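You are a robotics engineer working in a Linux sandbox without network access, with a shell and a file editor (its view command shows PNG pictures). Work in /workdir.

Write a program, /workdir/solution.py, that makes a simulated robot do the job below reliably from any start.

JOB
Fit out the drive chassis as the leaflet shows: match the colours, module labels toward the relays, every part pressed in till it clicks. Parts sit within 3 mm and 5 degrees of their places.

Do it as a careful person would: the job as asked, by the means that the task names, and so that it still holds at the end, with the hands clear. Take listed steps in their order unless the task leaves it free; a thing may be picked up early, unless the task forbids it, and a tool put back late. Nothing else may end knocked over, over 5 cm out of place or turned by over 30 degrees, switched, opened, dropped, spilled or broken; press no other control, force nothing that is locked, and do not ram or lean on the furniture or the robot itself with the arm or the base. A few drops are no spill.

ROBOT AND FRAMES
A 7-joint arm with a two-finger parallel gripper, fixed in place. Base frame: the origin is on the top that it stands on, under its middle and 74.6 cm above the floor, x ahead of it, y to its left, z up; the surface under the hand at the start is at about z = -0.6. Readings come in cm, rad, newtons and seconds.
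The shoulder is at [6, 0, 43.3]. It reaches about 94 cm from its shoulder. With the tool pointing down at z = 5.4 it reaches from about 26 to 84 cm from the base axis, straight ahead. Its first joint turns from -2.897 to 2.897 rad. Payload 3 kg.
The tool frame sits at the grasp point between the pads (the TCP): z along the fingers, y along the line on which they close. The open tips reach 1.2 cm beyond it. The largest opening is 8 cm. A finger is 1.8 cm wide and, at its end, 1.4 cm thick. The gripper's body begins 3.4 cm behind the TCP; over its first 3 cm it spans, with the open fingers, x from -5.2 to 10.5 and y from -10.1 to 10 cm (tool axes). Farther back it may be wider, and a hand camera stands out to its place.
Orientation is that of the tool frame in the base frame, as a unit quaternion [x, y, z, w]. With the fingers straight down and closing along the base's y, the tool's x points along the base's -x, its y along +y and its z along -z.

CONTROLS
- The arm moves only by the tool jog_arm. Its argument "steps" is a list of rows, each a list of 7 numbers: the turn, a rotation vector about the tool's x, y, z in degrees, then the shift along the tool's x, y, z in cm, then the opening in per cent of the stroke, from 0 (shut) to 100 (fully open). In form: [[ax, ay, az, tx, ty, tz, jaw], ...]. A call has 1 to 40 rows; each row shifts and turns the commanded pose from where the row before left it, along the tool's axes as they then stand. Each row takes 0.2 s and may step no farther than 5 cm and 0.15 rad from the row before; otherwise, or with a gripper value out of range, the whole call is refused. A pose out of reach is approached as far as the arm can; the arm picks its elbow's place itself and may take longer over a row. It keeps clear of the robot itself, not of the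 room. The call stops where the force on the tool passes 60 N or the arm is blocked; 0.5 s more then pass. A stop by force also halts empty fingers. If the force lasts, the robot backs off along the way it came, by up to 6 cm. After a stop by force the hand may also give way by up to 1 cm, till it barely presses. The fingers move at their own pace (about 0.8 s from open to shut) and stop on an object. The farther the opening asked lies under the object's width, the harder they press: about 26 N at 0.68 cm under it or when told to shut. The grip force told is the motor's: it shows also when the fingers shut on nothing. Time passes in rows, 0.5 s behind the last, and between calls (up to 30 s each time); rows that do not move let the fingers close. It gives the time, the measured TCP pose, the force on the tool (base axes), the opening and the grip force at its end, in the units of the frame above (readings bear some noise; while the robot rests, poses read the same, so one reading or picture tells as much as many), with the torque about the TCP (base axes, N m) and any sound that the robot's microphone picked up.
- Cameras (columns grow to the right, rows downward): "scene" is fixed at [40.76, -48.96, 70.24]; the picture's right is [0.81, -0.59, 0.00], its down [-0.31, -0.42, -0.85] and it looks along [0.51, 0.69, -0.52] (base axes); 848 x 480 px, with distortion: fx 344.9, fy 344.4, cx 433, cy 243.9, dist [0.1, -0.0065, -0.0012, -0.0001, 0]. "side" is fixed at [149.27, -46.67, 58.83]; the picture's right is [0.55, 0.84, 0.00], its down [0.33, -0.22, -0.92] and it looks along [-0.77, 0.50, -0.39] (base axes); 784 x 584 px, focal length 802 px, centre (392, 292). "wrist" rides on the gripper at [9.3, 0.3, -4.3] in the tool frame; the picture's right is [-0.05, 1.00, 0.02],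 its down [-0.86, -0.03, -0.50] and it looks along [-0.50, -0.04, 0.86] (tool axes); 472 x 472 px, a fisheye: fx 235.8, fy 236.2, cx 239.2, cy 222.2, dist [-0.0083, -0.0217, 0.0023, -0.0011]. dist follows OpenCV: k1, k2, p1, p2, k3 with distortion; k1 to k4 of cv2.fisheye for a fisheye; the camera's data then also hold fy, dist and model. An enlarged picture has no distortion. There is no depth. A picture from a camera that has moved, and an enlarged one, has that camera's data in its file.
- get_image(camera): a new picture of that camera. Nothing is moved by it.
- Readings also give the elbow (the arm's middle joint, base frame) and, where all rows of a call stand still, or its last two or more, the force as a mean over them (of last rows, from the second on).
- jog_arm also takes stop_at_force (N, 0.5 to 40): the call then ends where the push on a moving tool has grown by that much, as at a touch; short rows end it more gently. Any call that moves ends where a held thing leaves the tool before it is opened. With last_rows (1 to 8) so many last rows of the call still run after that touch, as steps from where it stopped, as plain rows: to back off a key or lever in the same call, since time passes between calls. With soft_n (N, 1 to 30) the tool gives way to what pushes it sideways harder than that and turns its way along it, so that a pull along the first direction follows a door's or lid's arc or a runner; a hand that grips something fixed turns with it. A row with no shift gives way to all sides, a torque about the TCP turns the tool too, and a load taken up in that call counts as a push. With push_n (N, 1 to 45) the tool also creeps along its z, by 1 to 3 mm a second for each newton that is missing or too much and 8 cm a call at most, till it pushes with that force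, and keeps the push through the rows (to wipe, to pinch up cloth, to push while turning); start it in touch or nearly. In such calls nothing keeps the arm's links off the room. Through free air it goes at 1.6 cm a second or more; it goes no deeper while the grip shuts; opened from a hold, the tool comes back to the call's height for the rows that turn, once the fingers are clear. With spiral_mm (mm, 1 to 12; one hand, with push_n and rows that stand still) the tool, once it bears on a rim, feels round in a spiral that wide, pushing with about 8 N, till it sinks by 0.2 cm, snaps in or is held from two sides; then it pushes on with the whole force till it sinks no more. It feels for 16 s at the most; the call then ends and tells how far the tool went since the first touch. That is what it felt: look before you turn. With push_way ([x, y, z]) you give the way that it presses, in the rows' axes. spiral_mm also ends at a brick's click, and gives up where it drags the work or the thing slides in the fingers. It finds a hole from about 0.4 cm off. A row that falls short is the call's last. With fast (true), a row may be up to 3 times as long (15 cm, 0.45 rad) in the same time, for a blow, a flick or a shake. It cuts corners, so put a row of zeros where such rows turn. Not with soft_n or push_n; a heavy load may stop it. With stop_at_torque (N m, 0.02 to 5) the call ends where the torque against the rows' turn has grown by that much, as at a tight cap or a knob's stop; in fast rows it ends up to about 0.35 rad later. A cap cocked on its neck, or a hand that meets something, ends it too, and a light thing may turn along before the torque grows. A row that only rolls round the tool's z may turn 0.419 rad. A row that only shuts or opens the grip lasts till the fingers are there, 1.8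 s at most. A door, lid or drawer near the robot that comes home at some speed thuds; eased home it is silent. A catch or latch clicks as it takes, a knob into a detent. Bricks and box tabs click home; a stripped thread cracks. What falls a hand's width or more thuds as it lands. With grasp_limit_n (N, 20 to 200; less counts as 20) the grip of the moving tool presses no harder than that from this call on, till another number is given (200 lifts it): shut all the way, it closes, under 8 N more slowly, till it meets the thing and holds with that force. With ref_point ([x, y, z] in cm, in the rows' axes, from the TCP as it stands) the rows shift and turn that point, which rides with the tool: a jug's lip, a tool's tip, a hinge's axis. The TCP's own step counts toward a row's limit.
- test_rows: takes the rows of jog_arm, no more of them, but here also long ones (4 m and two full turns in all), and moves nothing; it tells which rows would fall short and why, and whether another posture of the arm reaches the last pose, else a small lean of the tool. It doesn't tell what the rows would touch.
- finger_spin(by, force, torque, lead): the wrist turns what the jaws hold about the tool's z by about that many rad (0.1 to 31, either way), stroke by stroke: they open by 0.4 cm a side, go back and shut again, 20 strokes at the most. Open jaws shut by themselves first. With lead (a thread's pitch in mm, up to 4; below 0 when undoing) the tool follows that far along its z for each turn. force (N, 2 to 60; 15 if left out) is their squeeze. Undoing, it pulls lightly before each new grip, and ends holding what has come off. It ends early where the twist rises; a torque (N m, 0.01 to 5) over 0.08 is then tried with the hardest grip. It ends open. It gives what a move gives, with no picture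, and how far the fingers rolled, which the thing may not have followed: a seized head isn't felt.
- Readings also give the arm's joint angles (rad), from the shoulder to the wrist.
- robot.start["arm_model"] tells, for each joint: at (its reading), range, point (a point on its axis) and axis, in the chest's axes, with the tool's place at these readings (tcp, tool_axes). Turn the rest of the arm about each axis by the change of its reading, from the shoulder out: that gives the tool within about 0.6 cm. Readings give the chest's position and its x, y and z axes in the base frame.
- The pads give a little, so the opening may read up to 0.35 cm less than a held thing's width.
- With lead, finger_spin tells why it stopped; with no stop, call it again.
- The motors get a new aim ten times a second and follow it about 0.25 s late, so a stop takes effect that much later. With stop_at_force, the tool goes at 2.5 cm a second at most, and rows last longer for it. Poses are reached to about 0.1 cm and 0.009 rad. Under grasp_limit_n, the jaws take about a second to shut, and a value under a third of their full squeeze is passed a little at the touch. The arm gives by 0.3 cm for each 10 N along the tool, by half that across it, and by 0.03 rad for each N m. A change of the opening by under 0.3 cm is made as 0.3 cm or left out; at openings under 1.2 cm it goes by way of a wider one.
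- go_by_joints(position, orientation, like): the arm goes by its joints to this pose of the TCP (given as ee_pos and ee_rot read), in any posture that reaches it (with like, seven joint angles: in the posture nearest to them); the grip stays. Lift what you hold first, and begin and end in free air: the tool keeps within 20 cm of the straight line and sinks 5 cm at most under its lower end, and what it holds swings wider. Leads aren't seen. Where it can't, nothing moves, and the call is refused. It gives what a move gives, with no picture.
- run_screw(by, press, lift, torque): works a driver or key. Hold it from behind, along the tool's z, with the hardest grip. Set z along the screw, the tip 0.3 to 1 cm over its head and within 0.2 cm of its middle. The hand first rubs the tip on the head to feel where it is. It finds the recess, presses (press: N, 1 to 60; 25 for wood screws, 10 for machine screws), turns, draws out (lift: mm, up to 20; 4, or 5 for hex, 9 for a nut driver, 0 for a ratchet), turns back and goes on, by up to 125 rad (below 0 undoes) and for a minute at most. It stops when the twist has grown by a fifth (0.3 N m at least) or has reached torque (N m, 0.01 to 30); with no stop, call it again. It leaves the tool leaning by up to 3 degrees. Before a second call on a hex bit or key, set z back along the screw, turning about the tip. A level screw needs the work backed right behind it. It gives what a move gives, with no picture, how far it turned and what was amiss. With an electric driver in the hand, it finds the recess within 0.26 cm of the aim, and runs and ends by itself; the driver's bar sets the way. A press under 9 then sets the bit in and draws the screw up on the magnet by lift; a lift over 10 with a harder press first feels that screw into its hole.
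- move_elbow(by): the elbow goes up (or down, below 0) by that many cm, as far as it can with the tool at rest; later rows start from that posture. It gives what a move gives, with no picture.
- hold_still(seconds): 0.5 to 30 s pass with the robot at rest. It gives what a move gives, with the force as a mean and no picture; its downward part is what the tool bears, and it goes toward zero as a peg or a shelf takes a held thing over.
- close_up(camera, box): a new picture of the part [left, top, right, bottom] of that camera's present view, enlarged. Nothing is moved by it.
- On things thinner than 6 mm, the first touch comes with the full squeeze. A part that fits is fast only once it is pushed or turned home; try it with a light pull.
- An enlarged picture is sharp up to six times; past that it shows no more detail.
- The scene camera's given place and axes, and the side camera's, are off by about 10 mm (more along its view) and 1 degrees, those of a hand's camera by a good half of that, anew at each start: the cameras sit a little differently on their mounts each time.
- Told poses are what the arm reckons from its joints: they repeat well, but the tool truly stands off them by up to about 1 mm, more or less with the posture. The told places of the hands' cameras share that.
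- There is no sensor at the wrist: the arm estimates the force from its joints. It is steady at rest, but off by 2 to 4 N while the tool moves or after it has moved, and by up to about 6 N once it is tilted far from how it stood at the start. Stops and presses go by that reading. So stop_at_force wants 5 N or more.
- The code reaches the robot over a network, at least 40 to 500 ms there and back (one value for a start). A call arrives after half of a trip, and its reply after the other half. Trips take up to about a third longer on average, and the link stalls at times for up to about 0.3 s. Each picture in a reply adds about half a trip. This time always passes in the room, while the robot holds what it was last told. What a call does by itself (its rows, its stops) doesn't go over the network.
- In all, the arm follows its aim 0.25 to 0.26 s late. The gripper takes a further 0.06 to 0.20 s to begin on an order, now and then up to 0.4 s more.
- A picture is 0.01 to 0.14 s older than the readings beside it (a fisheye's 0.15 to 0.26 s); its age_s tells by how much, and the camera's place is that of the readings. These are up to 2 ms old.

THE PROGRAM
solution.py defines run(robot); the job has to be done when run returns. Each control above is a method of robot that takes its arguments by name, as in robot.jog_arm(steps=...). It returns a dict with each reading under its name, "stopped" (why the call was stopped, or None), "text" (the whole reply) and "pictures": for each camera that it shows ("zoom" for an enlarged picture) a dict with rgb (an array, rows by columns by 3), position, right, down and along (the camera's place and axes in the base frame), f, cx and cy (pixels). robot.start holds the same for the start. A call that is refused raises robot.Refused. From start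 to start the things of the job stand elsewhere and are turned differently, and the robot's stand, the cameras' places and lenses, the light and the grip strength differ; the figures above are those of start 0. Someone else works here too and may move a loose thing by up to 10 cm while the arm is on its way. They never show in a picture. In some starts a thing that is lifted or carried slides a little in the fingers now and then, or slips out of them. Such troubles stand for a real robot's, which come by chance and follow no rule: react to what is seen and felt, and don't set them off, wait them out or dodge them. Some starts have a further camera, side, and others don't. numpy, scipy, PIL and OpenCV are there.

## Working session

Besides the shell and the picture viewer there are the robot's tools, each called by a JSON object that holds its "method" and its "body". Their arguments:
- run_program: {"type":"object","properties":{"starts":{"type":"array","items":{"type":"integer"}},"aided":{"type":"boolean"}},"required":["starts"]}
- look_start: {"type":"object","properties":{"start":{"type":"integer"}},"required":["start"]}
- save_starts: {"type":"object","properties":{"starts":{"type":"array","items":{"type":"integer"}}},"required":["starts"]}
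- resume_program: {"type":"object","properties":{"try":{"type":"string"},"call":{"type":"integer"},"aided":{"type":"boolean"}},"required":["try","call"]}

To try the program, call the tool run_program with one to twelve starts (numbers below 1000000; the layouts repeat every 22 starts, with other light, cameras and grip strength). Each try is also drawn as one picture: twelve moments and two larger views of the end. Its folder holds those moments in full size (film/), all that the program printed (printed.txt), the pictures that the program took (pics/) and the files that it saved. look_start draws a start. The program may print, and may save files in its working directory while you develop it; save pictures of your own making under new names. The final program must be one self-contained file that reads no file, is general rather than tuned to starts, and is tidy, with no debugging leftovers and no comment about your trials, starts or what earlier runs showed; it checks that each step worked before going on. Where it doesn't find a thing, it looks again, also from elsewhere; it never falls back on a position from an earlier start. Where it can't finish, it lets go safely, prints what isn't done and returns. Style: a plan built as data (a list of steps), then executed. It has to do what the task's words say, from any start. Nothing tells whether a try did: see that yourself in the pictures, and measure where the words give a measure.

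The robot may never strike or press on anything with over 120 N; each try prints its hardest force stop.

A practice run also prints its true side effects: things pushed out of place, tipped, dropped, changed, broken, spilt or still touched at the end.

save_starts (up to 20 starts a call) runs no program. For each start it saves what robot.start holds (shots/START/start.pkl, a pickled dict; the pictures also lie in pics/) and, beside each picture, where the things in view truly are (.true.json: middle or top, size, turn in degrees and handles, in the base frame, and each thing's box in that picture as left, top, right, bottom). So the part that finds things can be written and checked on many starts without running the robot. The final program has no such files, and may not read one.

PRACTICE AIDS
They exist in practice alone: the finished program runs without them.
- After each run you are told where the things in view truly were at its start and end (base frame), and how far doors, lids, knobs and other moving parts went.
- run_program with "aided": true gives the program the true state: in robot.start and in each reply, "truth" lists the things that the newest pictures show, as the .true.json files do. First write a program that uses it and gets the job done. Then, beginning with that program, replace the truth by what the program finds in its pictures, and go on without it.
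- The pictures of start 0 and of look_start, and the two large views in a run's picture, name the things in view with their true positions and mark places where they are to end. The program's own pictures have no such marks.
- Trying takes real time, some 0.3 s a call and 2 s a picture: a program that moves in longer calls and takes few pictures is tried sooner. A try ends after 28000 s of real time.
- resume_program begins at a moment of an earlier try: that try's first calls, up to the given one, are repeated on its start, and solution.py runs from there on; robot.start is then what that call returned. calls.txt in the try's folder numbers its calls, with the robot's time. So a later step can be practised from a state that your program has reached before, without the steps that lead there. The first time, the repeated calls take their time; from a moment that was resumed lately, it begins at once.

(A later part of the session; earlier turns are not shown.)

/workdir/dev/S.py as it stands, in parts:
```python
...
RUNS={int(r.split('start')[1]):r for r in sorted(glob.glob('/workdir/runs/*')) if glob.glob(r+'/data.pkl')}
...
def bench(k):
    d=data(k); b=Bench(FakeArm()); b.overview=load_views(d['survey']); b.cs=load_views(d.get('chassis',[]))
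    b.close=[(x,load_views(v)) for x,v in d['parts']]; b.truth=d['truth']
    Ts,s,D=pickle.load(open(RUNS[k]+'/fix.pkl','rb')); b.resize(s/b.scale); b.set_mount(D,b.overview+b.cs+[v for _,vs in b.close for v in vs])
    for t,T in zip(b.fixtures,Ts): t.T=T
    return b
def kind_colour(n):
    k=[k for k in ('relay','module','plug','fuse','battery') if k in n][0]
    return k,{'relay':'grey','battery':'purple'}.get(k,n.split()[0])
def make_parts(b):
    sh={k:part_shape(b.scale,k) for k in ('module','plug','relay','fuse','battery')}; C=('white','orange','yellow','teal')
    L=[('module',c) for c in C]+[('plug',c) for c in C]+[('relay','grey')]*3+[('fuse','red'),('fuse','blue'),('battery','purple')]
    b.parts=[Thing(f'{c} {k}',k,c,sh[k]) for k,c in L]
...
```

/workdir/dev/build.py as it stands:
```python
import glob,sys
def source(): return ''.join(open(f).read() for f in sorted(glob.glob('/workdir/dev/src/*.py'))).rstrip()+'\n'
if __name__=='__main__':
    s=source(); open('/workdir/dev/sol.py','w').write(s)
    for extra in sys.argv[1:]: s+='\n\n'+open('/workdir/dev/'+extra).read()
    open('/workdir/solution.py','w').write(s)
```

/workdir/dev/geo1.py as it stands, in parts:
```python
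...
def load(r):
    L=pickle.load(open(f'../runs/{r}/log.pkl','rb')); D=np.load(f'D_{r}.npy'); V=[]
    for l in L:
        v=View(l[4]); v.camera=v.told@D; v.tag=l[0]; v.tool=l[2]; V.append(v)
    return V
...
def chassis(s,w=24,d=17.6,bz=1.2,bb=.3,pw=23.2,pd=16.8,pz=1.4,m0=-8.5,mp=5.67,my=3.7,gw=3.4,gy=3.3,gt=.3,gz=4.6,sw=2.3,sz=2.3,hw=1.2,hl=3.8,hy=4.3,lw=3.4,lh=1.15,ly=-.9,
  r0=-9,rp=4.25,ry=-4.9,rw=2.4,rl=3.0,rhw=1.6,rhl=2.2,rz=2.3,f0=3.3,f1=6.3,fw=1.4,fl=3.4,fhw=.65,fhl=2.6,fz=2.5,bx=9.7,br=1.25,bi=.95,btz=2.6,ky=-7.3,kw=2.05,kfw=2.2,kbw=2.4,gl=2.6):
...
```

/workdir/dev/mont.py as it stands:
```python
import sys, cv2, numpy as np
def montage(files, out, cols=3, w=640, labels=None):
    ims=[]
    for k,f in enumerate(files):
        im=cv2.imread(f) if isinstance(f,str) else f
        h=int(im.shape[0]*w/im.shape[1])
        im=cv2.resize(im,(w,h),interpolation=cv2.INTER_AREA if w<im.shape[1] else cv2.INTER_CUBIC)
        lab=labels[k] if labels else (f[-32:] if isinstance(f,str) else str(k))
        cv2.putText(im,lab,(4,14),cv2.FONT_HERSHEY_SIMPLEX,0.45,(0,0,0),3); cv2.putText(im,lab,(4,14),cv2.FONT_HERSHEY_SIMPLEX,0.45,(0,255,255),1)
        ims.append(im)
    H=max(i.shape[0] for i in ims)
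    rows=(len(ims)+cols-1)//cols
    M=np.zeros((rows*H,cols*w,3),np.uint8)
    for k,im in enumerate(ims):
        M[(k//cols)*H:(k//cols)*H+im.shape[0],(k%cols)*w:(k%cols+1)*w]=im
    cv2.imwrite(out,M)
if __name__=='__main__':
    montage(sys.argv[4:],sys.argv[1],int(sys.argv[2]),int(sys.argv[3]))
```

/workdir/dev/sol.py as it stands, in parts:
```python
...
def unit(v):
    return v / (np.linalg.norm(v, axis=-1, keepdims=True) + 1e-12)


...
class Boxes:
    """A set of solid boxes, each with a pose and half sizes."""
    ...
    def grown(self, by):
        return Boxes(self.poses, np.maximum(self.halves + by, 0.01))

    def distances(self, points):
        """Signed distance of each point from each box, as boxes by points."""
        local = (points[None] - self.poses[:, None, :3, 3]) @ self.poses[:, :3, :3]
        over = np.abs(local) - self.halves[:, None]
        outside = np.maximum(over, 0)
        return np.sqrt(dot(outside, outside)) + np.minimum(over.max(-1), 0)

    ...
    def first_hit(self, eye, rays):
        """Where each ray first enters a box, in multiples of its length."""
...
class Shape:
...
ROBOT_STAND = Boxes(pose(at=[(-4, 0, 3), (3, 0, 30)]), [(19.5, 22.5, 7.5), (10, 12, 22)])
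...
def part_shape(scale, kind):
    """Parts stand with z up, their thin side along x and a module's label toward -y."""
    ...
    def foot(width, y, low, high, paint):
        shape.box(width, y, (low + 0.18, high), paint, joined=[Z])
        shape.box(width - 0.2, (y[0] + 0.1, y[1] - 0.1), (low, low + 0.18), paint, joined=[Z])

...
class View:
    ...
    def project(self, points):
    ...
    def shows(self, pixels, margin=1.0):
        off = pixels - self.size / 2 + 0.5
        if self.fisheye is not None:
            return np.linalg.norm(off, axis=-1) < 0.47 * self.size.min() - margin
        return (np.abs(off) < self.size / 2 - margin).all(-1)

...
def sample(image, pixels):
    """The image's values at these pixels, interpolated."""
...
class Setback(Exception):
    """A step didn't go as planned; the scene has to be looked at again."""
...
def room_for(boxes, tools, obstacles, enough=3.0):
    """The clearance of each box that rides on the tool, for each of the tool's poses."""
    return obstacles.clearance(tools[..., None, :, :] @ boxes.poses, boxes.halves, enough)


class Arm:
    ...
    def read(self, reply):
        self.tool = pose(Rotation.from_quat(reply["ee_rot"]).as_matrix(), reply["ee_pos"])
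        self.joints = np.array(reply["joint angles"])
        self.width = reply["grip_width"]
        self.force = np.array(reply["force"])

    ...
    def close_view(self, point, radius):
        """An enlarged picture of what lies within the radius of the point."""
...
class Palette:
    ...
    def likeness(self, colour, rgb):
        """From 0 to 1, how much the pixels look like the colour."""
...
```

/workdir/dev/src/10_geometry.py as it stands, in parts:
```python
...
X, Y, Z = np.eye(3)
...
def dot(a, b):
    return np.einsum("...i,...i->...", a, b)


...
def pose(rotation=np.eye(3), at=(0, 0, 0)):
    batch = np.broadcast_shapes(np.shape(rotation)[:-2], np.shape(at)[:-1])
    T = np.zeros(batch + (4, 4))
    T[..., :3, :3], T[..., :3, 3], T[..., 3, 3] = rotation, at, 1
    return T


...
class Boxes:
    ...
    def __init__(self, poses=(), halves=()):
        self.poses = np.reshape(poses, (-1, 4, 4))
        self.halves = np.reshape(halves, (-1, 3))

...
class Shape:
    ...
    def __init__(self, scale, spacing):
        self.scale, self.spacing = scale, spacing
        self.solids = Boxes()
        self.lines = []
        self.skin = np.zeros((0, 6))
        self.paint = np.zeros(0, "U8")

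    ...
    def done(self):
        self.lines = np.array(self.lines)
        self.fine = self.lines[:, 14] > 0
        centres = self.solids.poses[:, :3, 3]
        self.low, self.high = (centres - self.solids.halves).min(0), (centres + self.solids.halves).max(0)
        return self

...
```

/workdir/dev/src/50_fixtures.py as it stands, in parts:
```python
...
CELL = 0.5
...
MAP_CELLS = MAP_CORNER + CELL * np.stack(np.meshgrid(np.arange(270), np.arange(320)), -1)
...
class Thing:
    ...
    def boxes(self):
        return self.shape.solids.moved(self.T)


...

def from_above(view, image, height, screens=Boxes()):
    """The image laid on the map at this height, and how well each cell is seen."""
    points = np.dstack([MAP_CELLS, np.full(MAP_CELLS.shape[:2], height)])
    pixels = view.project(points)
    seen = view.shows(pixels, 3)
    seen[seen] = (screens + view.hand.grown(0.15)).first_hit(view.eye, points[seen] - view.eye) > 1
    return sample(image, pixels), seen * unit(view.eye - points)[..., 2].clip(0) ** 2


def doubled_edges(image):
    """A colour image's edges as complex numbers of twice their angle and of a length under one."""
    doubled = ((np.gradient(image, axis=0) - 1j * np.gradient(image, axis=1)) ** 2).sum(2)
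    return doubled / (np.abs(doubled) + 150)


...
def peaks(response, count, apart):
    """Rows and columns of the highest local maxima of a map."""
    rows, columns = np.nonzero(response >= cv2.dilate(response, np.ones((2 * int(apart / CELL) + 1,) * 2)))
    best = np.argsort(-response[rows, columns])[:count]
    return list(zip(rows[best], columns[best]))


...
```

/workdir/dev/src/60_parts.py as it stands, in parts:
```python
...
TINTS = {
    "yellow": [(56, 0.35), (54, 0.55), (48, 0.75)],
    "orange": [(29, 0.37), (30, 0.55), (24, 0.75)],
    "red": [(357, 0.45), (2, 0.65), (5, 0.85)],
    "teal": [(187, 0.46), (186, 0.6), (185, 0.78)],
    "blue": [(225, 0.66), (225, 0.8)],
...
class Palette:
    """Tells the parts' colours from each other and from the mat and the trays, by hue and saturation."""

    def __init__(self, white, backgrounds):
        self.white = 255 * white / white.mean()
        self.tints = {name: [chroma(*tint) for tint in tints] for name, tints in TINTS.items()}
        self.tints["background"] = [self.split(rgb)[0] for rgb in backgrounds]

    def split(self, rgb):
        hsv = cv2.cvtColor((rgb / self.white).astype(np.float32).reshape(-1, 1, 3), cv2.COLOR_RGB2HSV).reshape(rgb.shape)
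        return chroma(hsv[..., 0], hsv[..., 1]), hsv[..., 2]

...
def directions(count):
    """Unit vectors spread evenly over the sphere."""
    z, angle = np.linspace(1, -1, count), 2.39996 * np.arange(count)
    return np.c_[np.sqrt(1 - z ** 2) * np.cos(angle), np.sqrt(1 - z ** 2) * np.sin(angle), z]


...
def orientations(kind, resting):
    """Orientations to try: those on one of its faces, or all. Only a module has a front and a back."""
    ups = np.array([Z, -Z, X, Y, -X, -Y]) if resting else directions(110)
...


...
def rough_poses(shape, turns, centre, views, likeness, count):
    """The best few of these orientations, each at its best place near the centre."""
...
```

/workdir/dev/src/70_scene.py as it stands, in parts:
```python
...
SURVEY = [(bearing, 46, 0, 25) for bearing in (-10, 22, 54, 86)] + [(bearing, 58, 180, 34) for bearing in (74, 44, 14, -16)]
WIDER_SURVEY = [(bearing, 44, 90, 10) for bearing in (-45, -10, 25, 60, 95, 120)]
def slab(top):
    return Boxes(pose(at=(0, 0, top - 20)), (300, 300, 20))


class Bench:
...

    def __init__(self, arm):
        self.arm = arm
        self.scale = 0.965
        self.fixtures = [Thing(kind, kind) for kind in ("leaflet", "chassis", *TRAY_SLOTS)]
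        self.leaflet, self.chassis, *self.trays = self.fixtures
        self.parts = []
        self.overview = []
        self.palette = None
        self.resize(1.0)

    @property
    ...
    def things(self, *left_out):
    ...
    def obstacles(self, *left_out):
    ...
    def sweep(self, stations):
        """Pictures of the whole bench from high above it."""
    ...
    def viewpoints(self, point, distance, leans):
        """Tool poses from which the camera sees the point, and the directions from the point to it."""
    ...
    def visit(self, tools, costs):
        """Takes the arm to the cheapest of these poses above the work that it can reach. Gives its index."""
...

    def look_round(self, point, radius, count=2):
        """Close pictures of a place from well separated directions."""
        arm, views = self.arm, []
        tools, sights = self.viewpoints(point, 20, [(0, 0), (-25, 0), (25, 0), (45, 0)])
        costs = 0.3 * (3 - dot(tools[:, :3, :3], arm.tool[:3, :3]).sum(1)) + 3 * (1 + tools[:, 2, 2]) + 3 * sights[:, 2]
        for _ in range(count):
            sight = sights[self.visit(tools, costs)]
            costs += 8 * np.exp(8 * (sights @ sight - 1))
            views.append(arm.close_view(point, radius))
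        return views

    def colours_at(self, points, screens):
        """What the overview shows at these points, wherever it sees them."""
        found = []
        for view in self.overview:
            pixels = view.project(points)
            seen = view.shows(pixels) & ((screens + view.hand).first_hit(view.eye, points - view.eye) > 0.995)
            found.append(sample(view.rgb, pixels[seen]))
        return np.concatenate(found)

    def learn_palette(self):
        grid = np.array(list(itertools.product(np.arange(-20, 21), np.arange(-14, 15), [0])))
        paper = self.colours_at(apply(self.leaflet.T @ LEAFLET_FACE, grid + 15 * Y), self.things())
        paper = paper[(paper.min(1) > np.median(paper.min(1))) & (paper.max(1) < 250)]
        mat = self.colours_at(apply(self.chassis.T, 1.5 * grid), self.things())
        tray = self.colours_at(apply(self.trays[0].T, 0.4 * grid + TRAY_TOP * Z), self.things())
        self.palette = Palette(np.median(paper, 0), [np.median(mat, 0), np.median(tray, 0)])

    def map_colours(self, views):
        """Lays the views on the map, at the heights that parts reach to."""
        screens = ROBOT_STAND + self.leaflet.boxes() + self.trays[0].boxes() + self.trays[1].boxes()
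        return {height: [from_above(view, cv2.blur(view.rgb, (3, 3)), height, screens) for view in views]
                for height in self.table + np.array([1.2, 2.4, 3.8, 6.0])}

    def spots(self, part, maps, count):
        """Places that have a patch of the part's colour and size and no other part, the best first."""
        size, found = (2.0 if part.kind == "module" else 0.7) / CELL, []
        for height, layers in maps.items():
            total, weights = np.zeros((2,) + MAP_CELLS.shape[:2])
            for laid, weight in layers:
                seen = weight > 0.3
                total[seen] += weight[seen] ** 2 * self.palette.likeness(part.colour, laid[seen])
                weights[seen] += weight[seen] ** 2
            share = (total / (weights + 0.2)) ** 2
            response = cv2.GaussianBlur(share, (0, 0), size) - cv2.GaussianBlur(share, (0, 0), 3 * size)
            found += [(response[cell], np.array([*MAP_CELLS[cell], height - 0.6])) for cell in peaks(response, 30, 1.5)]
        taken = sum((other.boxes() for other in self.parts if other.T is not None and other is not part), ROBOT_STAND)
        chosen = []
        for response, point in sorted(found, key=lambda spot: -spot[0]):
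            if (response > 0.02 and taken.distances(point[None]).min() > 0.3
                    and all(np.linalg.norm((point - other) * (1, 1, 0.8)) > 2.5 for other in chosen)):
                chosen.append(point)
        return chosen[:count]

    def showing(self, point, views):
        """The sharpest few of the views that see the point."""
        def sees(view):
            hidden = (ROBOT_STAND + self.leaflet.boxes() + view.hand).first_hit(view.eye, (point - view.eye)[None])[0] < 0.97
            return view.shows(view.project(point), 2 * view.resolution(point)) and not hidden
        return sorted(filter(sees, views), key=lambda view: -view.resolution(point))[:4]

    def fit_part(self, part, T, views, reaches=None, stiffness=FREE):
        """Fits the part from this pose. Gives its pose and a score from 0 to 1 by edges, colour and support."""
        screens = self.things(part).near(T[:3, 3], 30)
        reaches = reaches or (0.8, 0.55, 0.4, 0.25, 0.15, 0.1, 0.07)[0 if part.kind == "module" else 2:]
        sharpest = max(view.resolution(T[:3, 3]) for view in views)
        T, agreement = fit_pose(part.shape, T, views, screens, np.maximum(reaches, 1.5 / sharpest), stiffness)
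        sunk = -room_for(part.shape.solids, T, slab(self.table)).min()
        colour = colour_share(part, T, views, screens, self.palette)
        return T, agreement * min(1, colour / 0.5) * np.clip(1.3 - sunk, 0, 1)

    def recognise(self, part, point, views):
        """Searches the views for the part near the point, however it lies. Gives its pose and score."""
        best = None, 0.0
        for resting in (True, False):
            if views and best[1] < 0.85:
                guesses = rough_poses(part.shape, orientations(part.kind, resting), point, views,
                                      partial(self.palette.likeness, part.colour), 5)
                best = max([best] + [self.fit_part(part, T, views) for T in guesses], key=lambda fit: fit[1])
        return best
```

View /workdir/pics/m1.png

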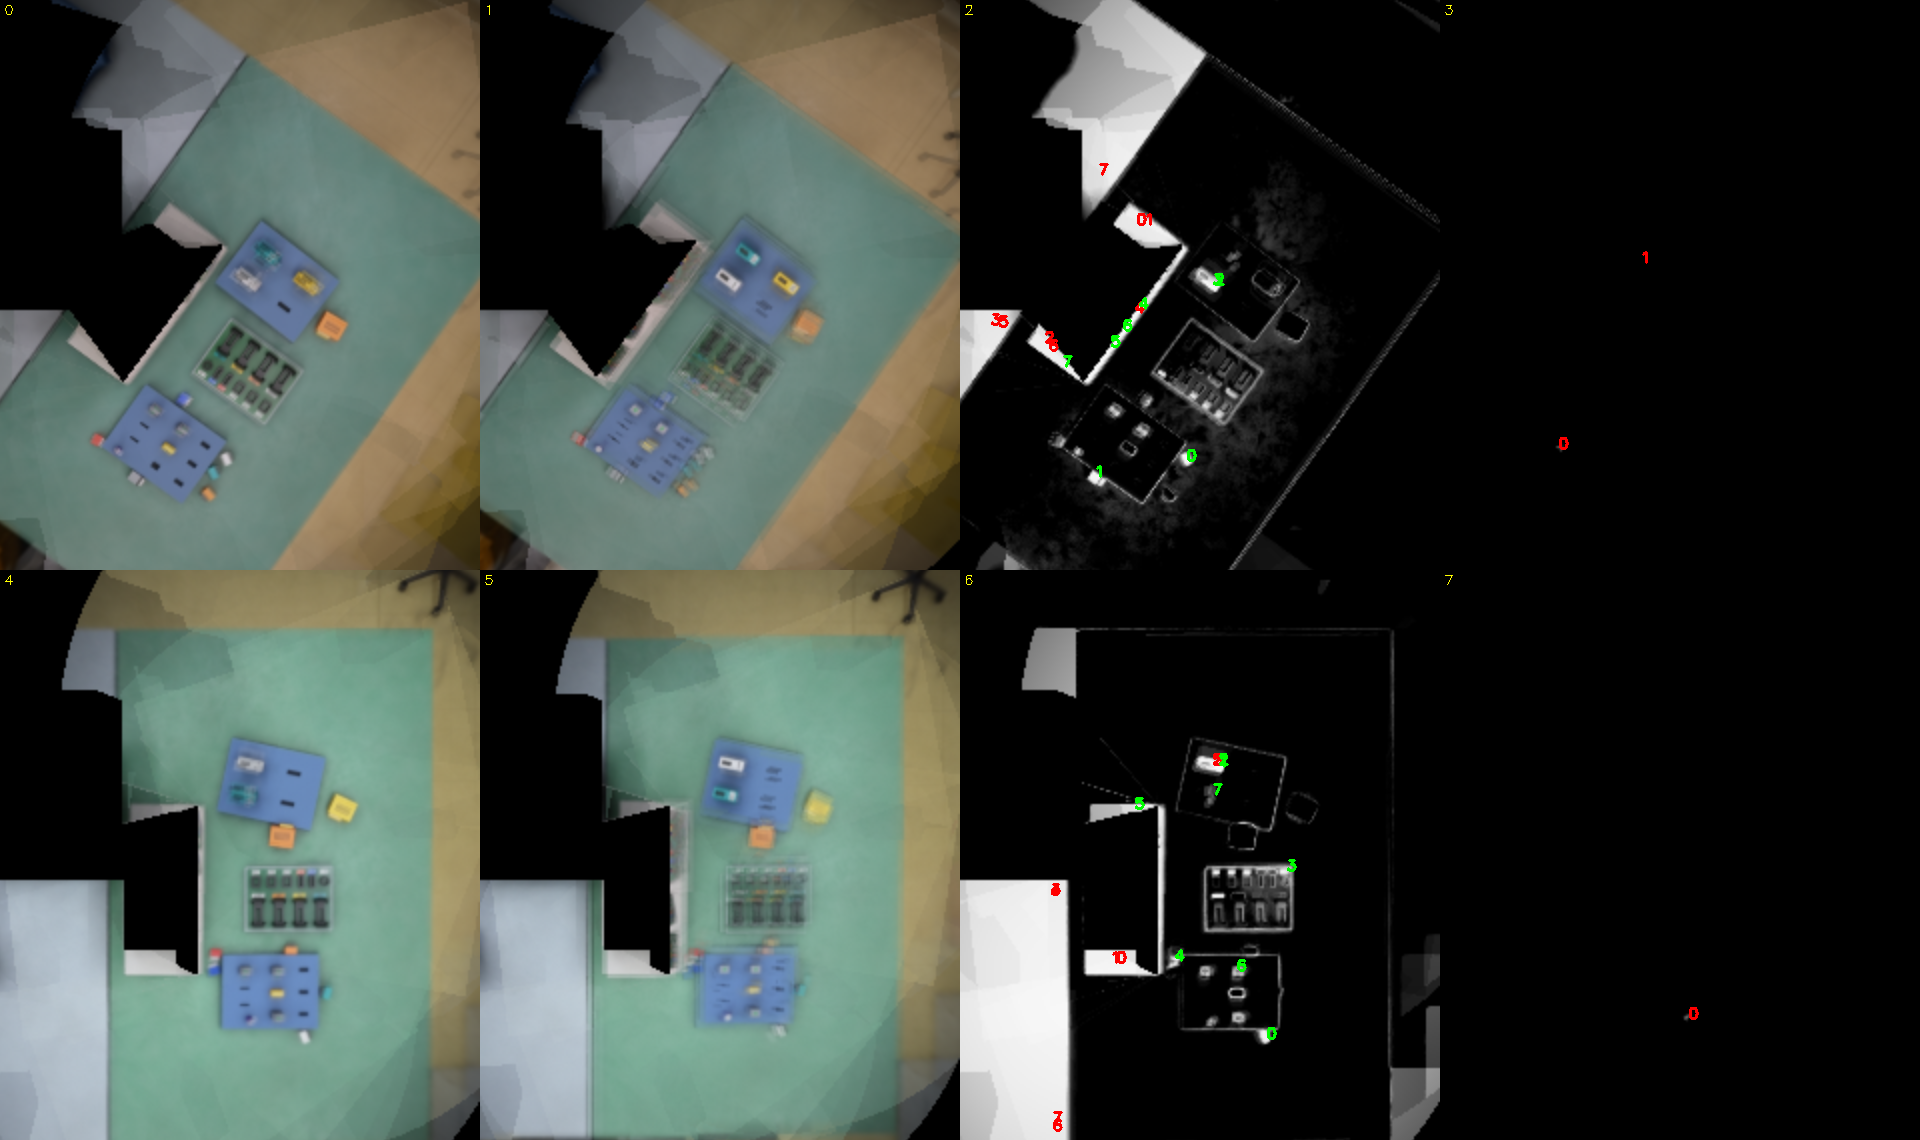

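```bash
cd /workdir/dev
python3 - <<'EOF'
p='src/70_scene.py'; s=open(p).read()
a=s.index("    def map_colours("); b=s.index("    def showing(")
s=s[:a]+'''    def map_colours(self, views):
        """Lays the views on the map at the heights that parts reach to, leaving out the leaflet."""
        screens = ROBOT_STAND + self.trays[0].boxes() + self.trays[1].boxes()
        self.maps = {height: [] for height in (1.3, 2.4, 3.6, 4.8, 6.4)}
        for view, (height, layers) in itertools.product(views, self.maps.items()):
            laid, weight = from_above(view, view.rgb, self.table + height, screens, self.leaflet.boxes().grown(0.3))
            seen = weight > 0.3
            layers.append((seen, laid[seen], weight[seen] ** 2 * (1 if view.fisheye is None else 0.3)))

    def colour_map(self, colour, height):
        """How much of the colour each cell of the map shows, and whether it was seen."""
        total, weights = np.zeros((2,) + MAP_CELLS.shape[:2])
        for seen, rgb, weight in self.maps[height]:
            total[seen] += weight * self.palette.likeness(colour, rgb)
            weights[seen] += weight
        return total / (weights + 0.05), weights / (weights + 0.05)

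    def spots(self, part, count):
        """Places that have a patch of the part's colour and size and no other part, the best first."""
        size, heights = (1.7, (2.4, 6.4)) if part.kind == "module" else (0.6, (1.3, 2.4, 3.6, 4.8))
        found = []
        for height in heights:
            share, seen = self.colour_map(part.colour, height)
            middle, around, counted = (cv2.GaussianBlur(layer ** 2, (0, 0), times * size / CELL)
                                       for layer, times in ((share, 1), (share, 3), (seen, 3)))
            response = middle - 1.5 * around / (counted + 0.01)
            for cell in peaks(response, 30, 1.5):
                point = np.array([*MAP_CELLS[cell], self.table + 0.65 * height])
                on_chassis = self.chassis.boxes().distances(point[None] - 0.6 * height * Z).min() < 0.3
                found.append((response[cell] * (0.2 if on_chassis else 1), point))
        taken = sum((other.boxes() for other in self.parts if other.T is not None and other is not part), ROBOT_STAND)
        chosen = []
        for response, point in sorted(found, key=lambda spot: -spot[0]):
            if (response > 0.002 and taken.distances(point[None]).min() > 0.5
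                    and all(np.linalg.norm(point - other) > 1 + 2 * size for other in chosen)):
                chosen.append(point)
        return chosen[:count]

'''+s[b:]
a=s.index("    def showing("); b=s.index("    def fit_part(")
s=s[:a]+s[b:]
s=s.replace("        self.palette = None\n","        self.palette = None\n        self.maps = {}\n")
open(p,'w').write(s)
p='src/50_fixtures.py'; s=open(p).read()
a=s.index("def from_above("); b=s.index("def doubled_edges(")
s=s[:a]+'''def from_above(view, image, height, screens, backdrop=Boxes()):
    """The image laid on the map at this height, and how well each cell is seen: not behind screens or before a backdrop."""
    rays = np.dstack([MAP_CELLS, np.full(MAP_CELLS.shape[:2], height)]) - view.eye
    pixels = view.project(view.eye + rays)
    seen = view.shows(pixels, 3)
    seen[seen] = (((screens + view.hand.grown(0.15)).first_hit(view.eye, rays[seen]) > 1)
                  & np.isinf(backdrop.first_hit(view.eye, rays[seen])))
    return sample(image, pixels), seen * unit(-rays)[..., 2].clip(0) ** 2


'''+s[b:]
open(p,'w').write(s)
EOF
cat > t8.py <<'EOF'
from S import *
from multiprocessing import Pool
def one(k):
    b=bench(k); t=time.time(); 
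    if not b.close: return
    b.learn_palette(); make_parts(b); b.map_colours(b.overview); out=f'{k} '; 
    for p in b.parts:
        tr=[c for c in b.close if kind_colour(c[0]['name'])==(p.kind,p.colour)]
        for i,pt in enumerate(b.spots(p,8)):
            x,vs=min(b.close,key=lambda c:np.linalg.norm(pt-c[0]['centre'])); off=np.linalg.norm(pt-x['centre'])
            if off>4: out+='[-]'; continue
            T,s=b.recognise(p,pt,vs[:2])
            if kind_colour(x['name'])!=(p.kind,p.colour): out+=f'[{p.name} on {x["name"]} {s:.2f}]'; continue
            p.T=T; e=np.linalg.norm(p.T[:3,3]-x['centre']); et=abs(np.degrees(np.arccos(p.T[2,2]))-x['tilt'])
            out+=f'{s:.2f}'+(f'(off {off:.1f})' if off>1.2 else '')+(f'[{p.name} {e:.2f} {et:.0f}]' if e>.2 or et>4 else '')+' '; break
        else: out+=f'[{p.name} NONE] '
    print(out,round(time.time()-t),flush=True)
if __name__=='__main__': Pool(2).map(one,[int(a) for a in sys.argv[1:]] or list(RUNS))
EOF
export OMP_NUM_THREADS=1 OPENBLAS_NUM_THREADS=1; python3 t8.py 2>&1 | tail -40
```

```text
111 0.93 0.98(off 1.9) 0.99 0.95 [white plug on plug-in relay 0.58]0.90 0.97 0.98 0.82 0.90(off 1.3) [grey relay on white terminal plug 0.31][grey relay on clock battery 0.20]0.96(off 1.6) [grey relay on white terminal plug 0.31][grey relay on clock battery 0.20]0.96(off 1.6) 0.95 0.92 0.87(off 2.0)  9
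110 0.94 0.96 0.94 0.92 [white plug on plug-in relay 0.54]0.89 0.97 0.93 0.94 [grey relay on clock battery 0.10]0.96(off 1.7) [grey relay on clock battery 0.10]0.45(off 1.9)[grey relay 1.29 3] [grey relay on clock battery 0.10][grey relay on white terminal plug 0.50]0.86(off 1.7) 0.96 0.83 0.80(off 1.3)  9
113 0.88 0.92 0.98 0.97 0.92 0.81 0.97 0.96 [grey relay on clock battery 0.08][grey relay on white terminal plug 0.26]0.94(off 1.6) [grey relay on clock battery 0.08][grey relay on white terminal plug 0.26]0.34(off 2.5)[grey relay 0.72 0] [grey relay on clock battery 0.08][grey relay on white terminal plug 0.26]0.31(off 2.5)[grey relay 0.81 3] 0.81(off 1.3) 0.85(off 1.5) 0.85(off 1.3)  10
112 0.93 0.96 0.95 0.94 [white plug on clock battery 0.25][white plug on plug-in relay 0.62]0.86 0.87(off 1.4) 0.97 0.85(off 1.3) [grey relay on clock battery 0.15][grey relay on white terminal plug 0.22]0.89(off 1.3) [grey relay on clock battery 0.15][grey relay on white terminal plug 0.22]0.98 [grey relay on clock battery 0.15][grey relay on white terminal plug 0.22]0.52(off 2.1)[grey relay 1.19 1] 0.92 0.91 0.84(off 2.1)  10
116 0.93 0.96 0.92 0.95 0.95 0.85 0.97 0.88 [grey relay on clock battery 0.09]0.84(off 1.4) [grey relay on clock battery 0.09]0.97 [grey relay on clock battery 0.09][grey relay on red flat fuse 0.14]0.69(off 2.2)[grey relay 0.96 4] 0.91 0.94(off 1.3) 0.91(off 2.0)  8
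114 0.93 0.96 0.95 0.94 [white plug on plug-in relay 0.68]0.90 0.88 0.87 0.92 [grey relay on clock battery 0.11]0.88(off 1.6) [grey relay on clock battery 0.11]0.91 [grey relay on clock battery 0.11][grey relay on white terminal plug 0.35]0.33(off 2.3)[grey relay 0.96 2] 0.95 0.95 0.90(off 2.0)  9
117 0.91(off 1.4) 0.94 0.98 0.98 [white plug on clock battery 0.21]0.90 0.84 0.97 0.91 [grey relay on clock battery 0.15]0.97(off 1.6) [grey relay on clock battery 0.15]0.97(off 1.6) [grey relay on clock battery 0.15]0.91 0.93 0.87 0.87(off 2.0)  8
118 0.88(off 2.5) 0.99 0.95 0.98(off 1.5) [white plug on clock battery 0.18]0.77 0.81 0.96 0.87 [grey relay on clock battery 0.11][grey relay on white terminal plug 0.19]0.85(off 1.4) [grey relay on clock battery 0.11][grey relay on white terminal plug 0.19]0.94 [grey relay on clock battery 0.11][grey relay on white terminal plug 0.19]0.60(off 2.2)[grey relay 0.33 1] 0.89 0.95 0.84(off 2.0)  10
129 0.88 0.99 0.94 0.96 [white plug on plug-in relay 0.54][white plug on clock battery 0.26]0.89 0.91 0.98 0.89 0.95(off 1.7) [grey relay on clock battery 0.11]0.89(off 1.3) [grey relay on clock battery 0.11]0.62(off 1.3)[grey relay 0.21 0] 0.90 0.97 0.85(off 2.1)  8
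119 0.95 0.99 0.97(off 1.8) 0.96 0.82(off 1.2) 0.88 0.97 0.90 [grey relay on white terminal plug 0.14][grey relay on clock battery 0.11]0.47[grey relay 0.83 3] [grey relay on white terminal plug 0.14][grey relay on clock battery 0.11]0.46(off 2.2)[grey relay 1.00 3] [grey relay on white terminal plug 0.14][grey relay on clock battery 0.11][grey relay on blue flat fuse 0.15]0.97 0.96 0.92 0.83(off 2.0)  10
131 0.90 0.92 0.90 0.94 [white plug on clock battery 0.18]0.86 0.93[orange plug 0.81 0] 0.97 0.87 [grey relay on clock battery 0.12]0.92 [grey relay on clock battery 0.12][grey relay on white terminal plug 0.29]0.95 [grey relay on clock battery 0.12][grey relay on white terminal plug 0.29]0.97 0.87 0.86 0.84(off 1.9)[purple battery 0.21 1]  9
```

```bash
cd /workdir/dev
python3 - <<'EOF'
p='src/70_scene.py'; s=open(p).read()
s=s.replace('''                point = np.array([*MAP_CELLS[cell], self.table + 0.65 * height])
                on_chassis = self.chassis.boxes().distances(point[None] - 0.6 * height * Z).min() < 0.3
                found.append((response[cell] * (0.2 if on_chassis else 1), point))
        taken = sum((other.boxes() for other in self.parts if other.T is not None and other is not part), ROBOT_STAND)
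        chosen = []
        for response, point in sorted(found, key=lambda spot: -spot[0]):
            if (response > 0.002 and taken.distances(point[None]).min() > 0.5
''','''                foot = np.array([*MAP_CELLS[cell], self.table])
                under = [thing for thing in self.fixtures if thing.boxes().distances(foot[None] + Z).min() < 0]
                middle = 0.6 * height if part.kind == "module" else 3.0 if under or height > 3 else 1.1
                found.append((response[cell] * (0.2 if self.chassis in under else 1), foot + middle * Z))
        taken, chosen = self.things(part, *self.fixtures).grown(0.3), []
        for response, point in sorted(found, key=lambda spot: -spot[0]):
            if (response > 0.002 and np.isinf(taken.first_hit(point + 60 * Z, -Z[None])[0])
''')
s=s.replace('''        sunk = -room_for(part.shape.solids, T, slab(self.table)).min()
''','''        sunk = -room_for(part.shape.core, T, self.obstacles(*self.parts)).min()
''').replace("np.clip(1.3 - sunk, 0, 1)","np.clip(1.25 - sunk, 0, 1)")
a=s.index("        best = None, 0.0\n")
s=s[:a]+'''        best = pose(at=point), 0.0
        for resting in (True, False, True):
            if best[1] < 0.85:
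                guesses = rough_poses(part.shape, orientations(part.kind, resting), best[0][:3, 3] if resting else point,
                                      views, partial(self.palette.likeness, part.colour), 5)
                best = max([best] + [self.fit_part(part, T, views) for T in guesses], key=lambda fit: fit[1])
        return best

    def inspect(self, part, point):
        """Looks closely for the part near the point, and notes its pose. Tells whether it is there."""
        radius = np.linalg.norm(part.shape.high) + 2
        views = list(itertools.islice(sights := self.look_round(point, radius), 2))
        T, score = self.fit_part(part, part.T, views) if part.T is not None else (None, 0)
        if score < 0.85:
            T, score = self.recognise(part, point, views)
        if 0.3 < score < 0.85:
            T, score = self.recognise(part, T[:3, 3], views + [next(sights)])
        part.T = T if score > 0.7 else None
        return part.T is not None

    def find(self, part):
        """Finds the part where it was, else on the map, else on new maps from other places."""
        if part.T is not None and self.inspect(part, part.T[:3, 3]):
            return
        for stations, count in ((None, 3), (SURVEY, 5), (WIDER_SURVEY, 8)):
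            if stations:
                self.map_colours(self.sweep(stations))
            if any(self.inspect(part, point) for point in self.spots(part, count)):
                return
        raise Setback("it wasn't found")

    def find_parts(self):
        self.learn_palette()
        self.map_colours(self.overview)
        mat = cv2.erode((self.colour_map("mat", 1.3)[0] > 0.6).astype(np.uint8), np.ones((5, 5)))
        outline = max(cv2.findContours(mat, cv2.RETR_EXTERNAL, cv2.CHAIN_APPROX_SIMPLE)[0], key=cv2.contourArea)
        mat = cv2.fillConvexPoly(np.zeros_like(mat), cv2.convexHull(outline), 1)
        self.from_edge = CELL * cv2.distanceTransform(mat, cv2.DIST_L2, 5)
        shapes = {part.kind: part_shape(self.scale, part.kind) for part in self.parts}
        for part in self.parts:
            part.shape = shapes[part.kind]
        for part in sorted(self.parts, key=lambda part: (part.colour not in TINTS, -part.shape.high.prod())):
            self.find(part)


'''
a=s.index("    def look_round("); b=s.index("    def colours_at(")
s=s[:a]+'''    def look_round(self, point, radius):
        """Yields close pictures of a place: from above, then from well separated directions."""
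        arm = self.arm
        tools, sights = self.viewpoints(point, 20, [(0, 0), (-25, 0), (25, 0), (45, 0)])
        costs = 0.3 * (3 - dot(tools[:, :3, :3], arm.tool[:3, :3]).sum(1)) + 3 * (1 + tools[:, 2, 2])
        for steepness in itertools.chain([-20], itertools.repeat(3)):
            sight = sights[self.visit(tools, costs + steepness * sights[:, 2])]
            costs += 8 * np.exp(8 * (sights @ sight - 1))
            yield arm.close_view(point, radius)

'''+s[b:]
s=s.replace("def __init__(self, arm):\n        self.arm = arm\n        self.scale","def __init__(self, arm, parts):\n        self.arm = arm\n        self.scale").replace("        self.parts = []\n","        self.parts = parts\n")
s=s.replace("        self.maps = {}\n","        self.maps = {}\n        self.from_edge = None\n")
s=s.replace("Palette(np.median(paper, 0), [np.median(mat, 0), np.median(tray, 0)])","Palette(*(np.median(colours, 0) for colours in (paper, mat, tray)))")
open(p,'w').write(s)
p='src/60_parts.py'; s=open(p).read()
s=s.replace("def __init__(self, white, backgrounds):","def __init__(self, white, mat, tray):").replace('''self.tints["background"] = [self.split(rgb)[0] for rgb in backgrounds]''','''self.tints.update(mat=[self.split(mat)[0]], tray=[self.split(tray)[0]])''')
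open(p,'w').write(s)
p='src/10_geometry.py'; s=open(p).read()
s=s.replace("        centres = self.solids.poses[:, :3, 3]\n","        self.core = Boxes(self.solids.poses[:1], self.solids.halves[:1])\n        centres = self.solids.poses[:, :3, 3]\n")
open(p,'w').write(s)
EOF
sed -i 's/Bench(FakeArm())/Bench(FakeArm(),[])/' S.py t4.py t1.py
sed -i 's/    for p in b.parts:/    for p in sorted(b.parts,key=lambda part: (part.colour not in TINTS, -part.shape.high.prod())):/; s/vs\[:2\]/vs/; s/    print(out,round/    pickle.dump([p.T for p in b.parts],open(RUNS[k]+"\/parts.pkl","wb")); print(out,round/' t8.py
export OMP_NUM_THREADS=1 OPENBLAS_NUM_THREADS=1; python3 t8.py 2>&1 | tail -40
python3 - <<'EOF'
from S import *
H={}
for k in RUNS:
    try: P=pickle.load(open(RUNS[k]+'/parts.pkl','rb'))
    except: continue
    Ts,s,D=pickle.load(open(RUNS[k]+'/fix.pkl','rb'))
    for kind,T in zip(['module']*4+['plug']*4+['relay']*3+['fuse']*2+['battery'],P):
        H.setdefault((kind,T[2,2]>.99),[]).append((T[2,3]-Ts[0][2,3])/s)
for k,v in H.items(): print(k,np.percentile(v,[10,50,90]))
EOF
```

```text
111 0.98(off 2.0) 0.99 0.95 0.99 0.98 0.82 0.95 0.95 0.86 0.92 0.91(off 2.0) [grey relay on white terminal plug 0.21]0.96 [grey relay on white terminal plug 0.21]0.96 0.88  10
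110 0.96 0.94 0.93 0.97 0.91 0.92 0.95 0.84 0.80 0.92 [grey relay on white terminal plug 0.27]0.97 [grey relay on white terminal plug 0.27]0.86(off 2.4) [grey relay on white terminal plug 0.27]0.89(off 2.3) 0.91  12
113 0.94 0.96 0.96 0.86 0.93 0.97 0.86 0.90(off 1.2) 0.84 0.91 [grey relay on white terminal plug 0.23]0.91(off 2.2) [grey relay on white terminal plug 0.23]0.87(off 2.1) [grey relay on white terminal plug 0.23]0.97 0.87  12
112 0.96 0.96 0.94 0.90(off 1.3) 0.92 0.86 0.90 0.91 0.83 0.93 [grey relay on white terminal plug 0.19]0.87(off 1.9) [grey relay on white terminal plug 0.19]0.95 [grey relay on white terminal plug 0.19]0.96 0.89  10
114 0.96 0.96 0.94 0.90 0.90 0.90 0.96 0.94 0.87 0.90 [grey relay on white terminal plug 0.27]0.88(off 2.1) [grey relay on white terminal plug 0.27]0.88 [grey relay on white terminal plug 0.27]0.96 0.89  11
116 0.96 0.95 0.92 0.89 0.97 0.88 0.96 0.96 0.84 0.93 [grey relay on white terminal plug 0.23]0.85(off 2.0) [grey relay on white terminal plug 0.23]0.97 [grey relay on white terminal plug 0.23]0.97 0.95  11
117 0.94 0.97 0.98 0.86 0.98 0.88 0.93(off 1.2) 0.91 0.83 0.92(off 1.4) 0.98 0.96 0.90 0.89  8
118 0.99 0.95 0.99(off 1.6) 0.86 0.96 0.84 0.88 0.93(off 1.3) 0.83 0.90(off 2.6) [grey relay on white terminal plug 0.19]0.83(off 2.1) [grey relay on white terminal plug 0.19]0.94 [grey relay on white terminal plug 0.19]0.91 0.78  12
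129 0.99 0.93 0.97 0.92 0.98 0.90 0.93 0.96(off 1.2) 0.82 0.88 0.96 [grey relay on white terminal plug 0.38]0.89(off 1.9) [grey relay on white terminal plug 0.38]0.89(off 1.9) 0.91  10
119 0.99 0.98(off 1.9) 0.95 0.89 0.98 0.93 0.96 0.95 0.81 0.95 [grey relay on white terminal plug 0.19]0.93 [grey relay on white terminal plug 0.19][grey relay on white terminal plug 0.20]0.97 [grey relay on white terminal plug 0.19][grey relay on white terminal plug 0.20]0.95 0.86  12
131 0.91 0.92 0.93 0.85 0.98 0.87 0.86 0.86 0.81 0.87 [grey relay on white terminal plug 0.25]0.94 [grey relay on white terminal plug 0.25][grey relay on white terminal plug 0.26]0.96 [grey relay on white terminal plug 0.25][grey relay on white terminal plug 0.26]0.97 0.86  12
('module', np.False_) [1.28  1.311 1.769]
('plug', np.False_) [0.764 0.789 0.817]
('plug', np.True_) [2.514 2.537 2.564]
('relay', np.True_) [3.293 3.306 3.319]
('relay', np.False_) [1.06  1.08  1.104]
('fuse', np.False_) [0.469 0.49  0.513]
('battery', np.True_) [3.66  3.682 3.715]
('fuse', np.True_) [2.55  2.557 2.577]
('module', np.True_) [3.12  4.207 4.226]
```

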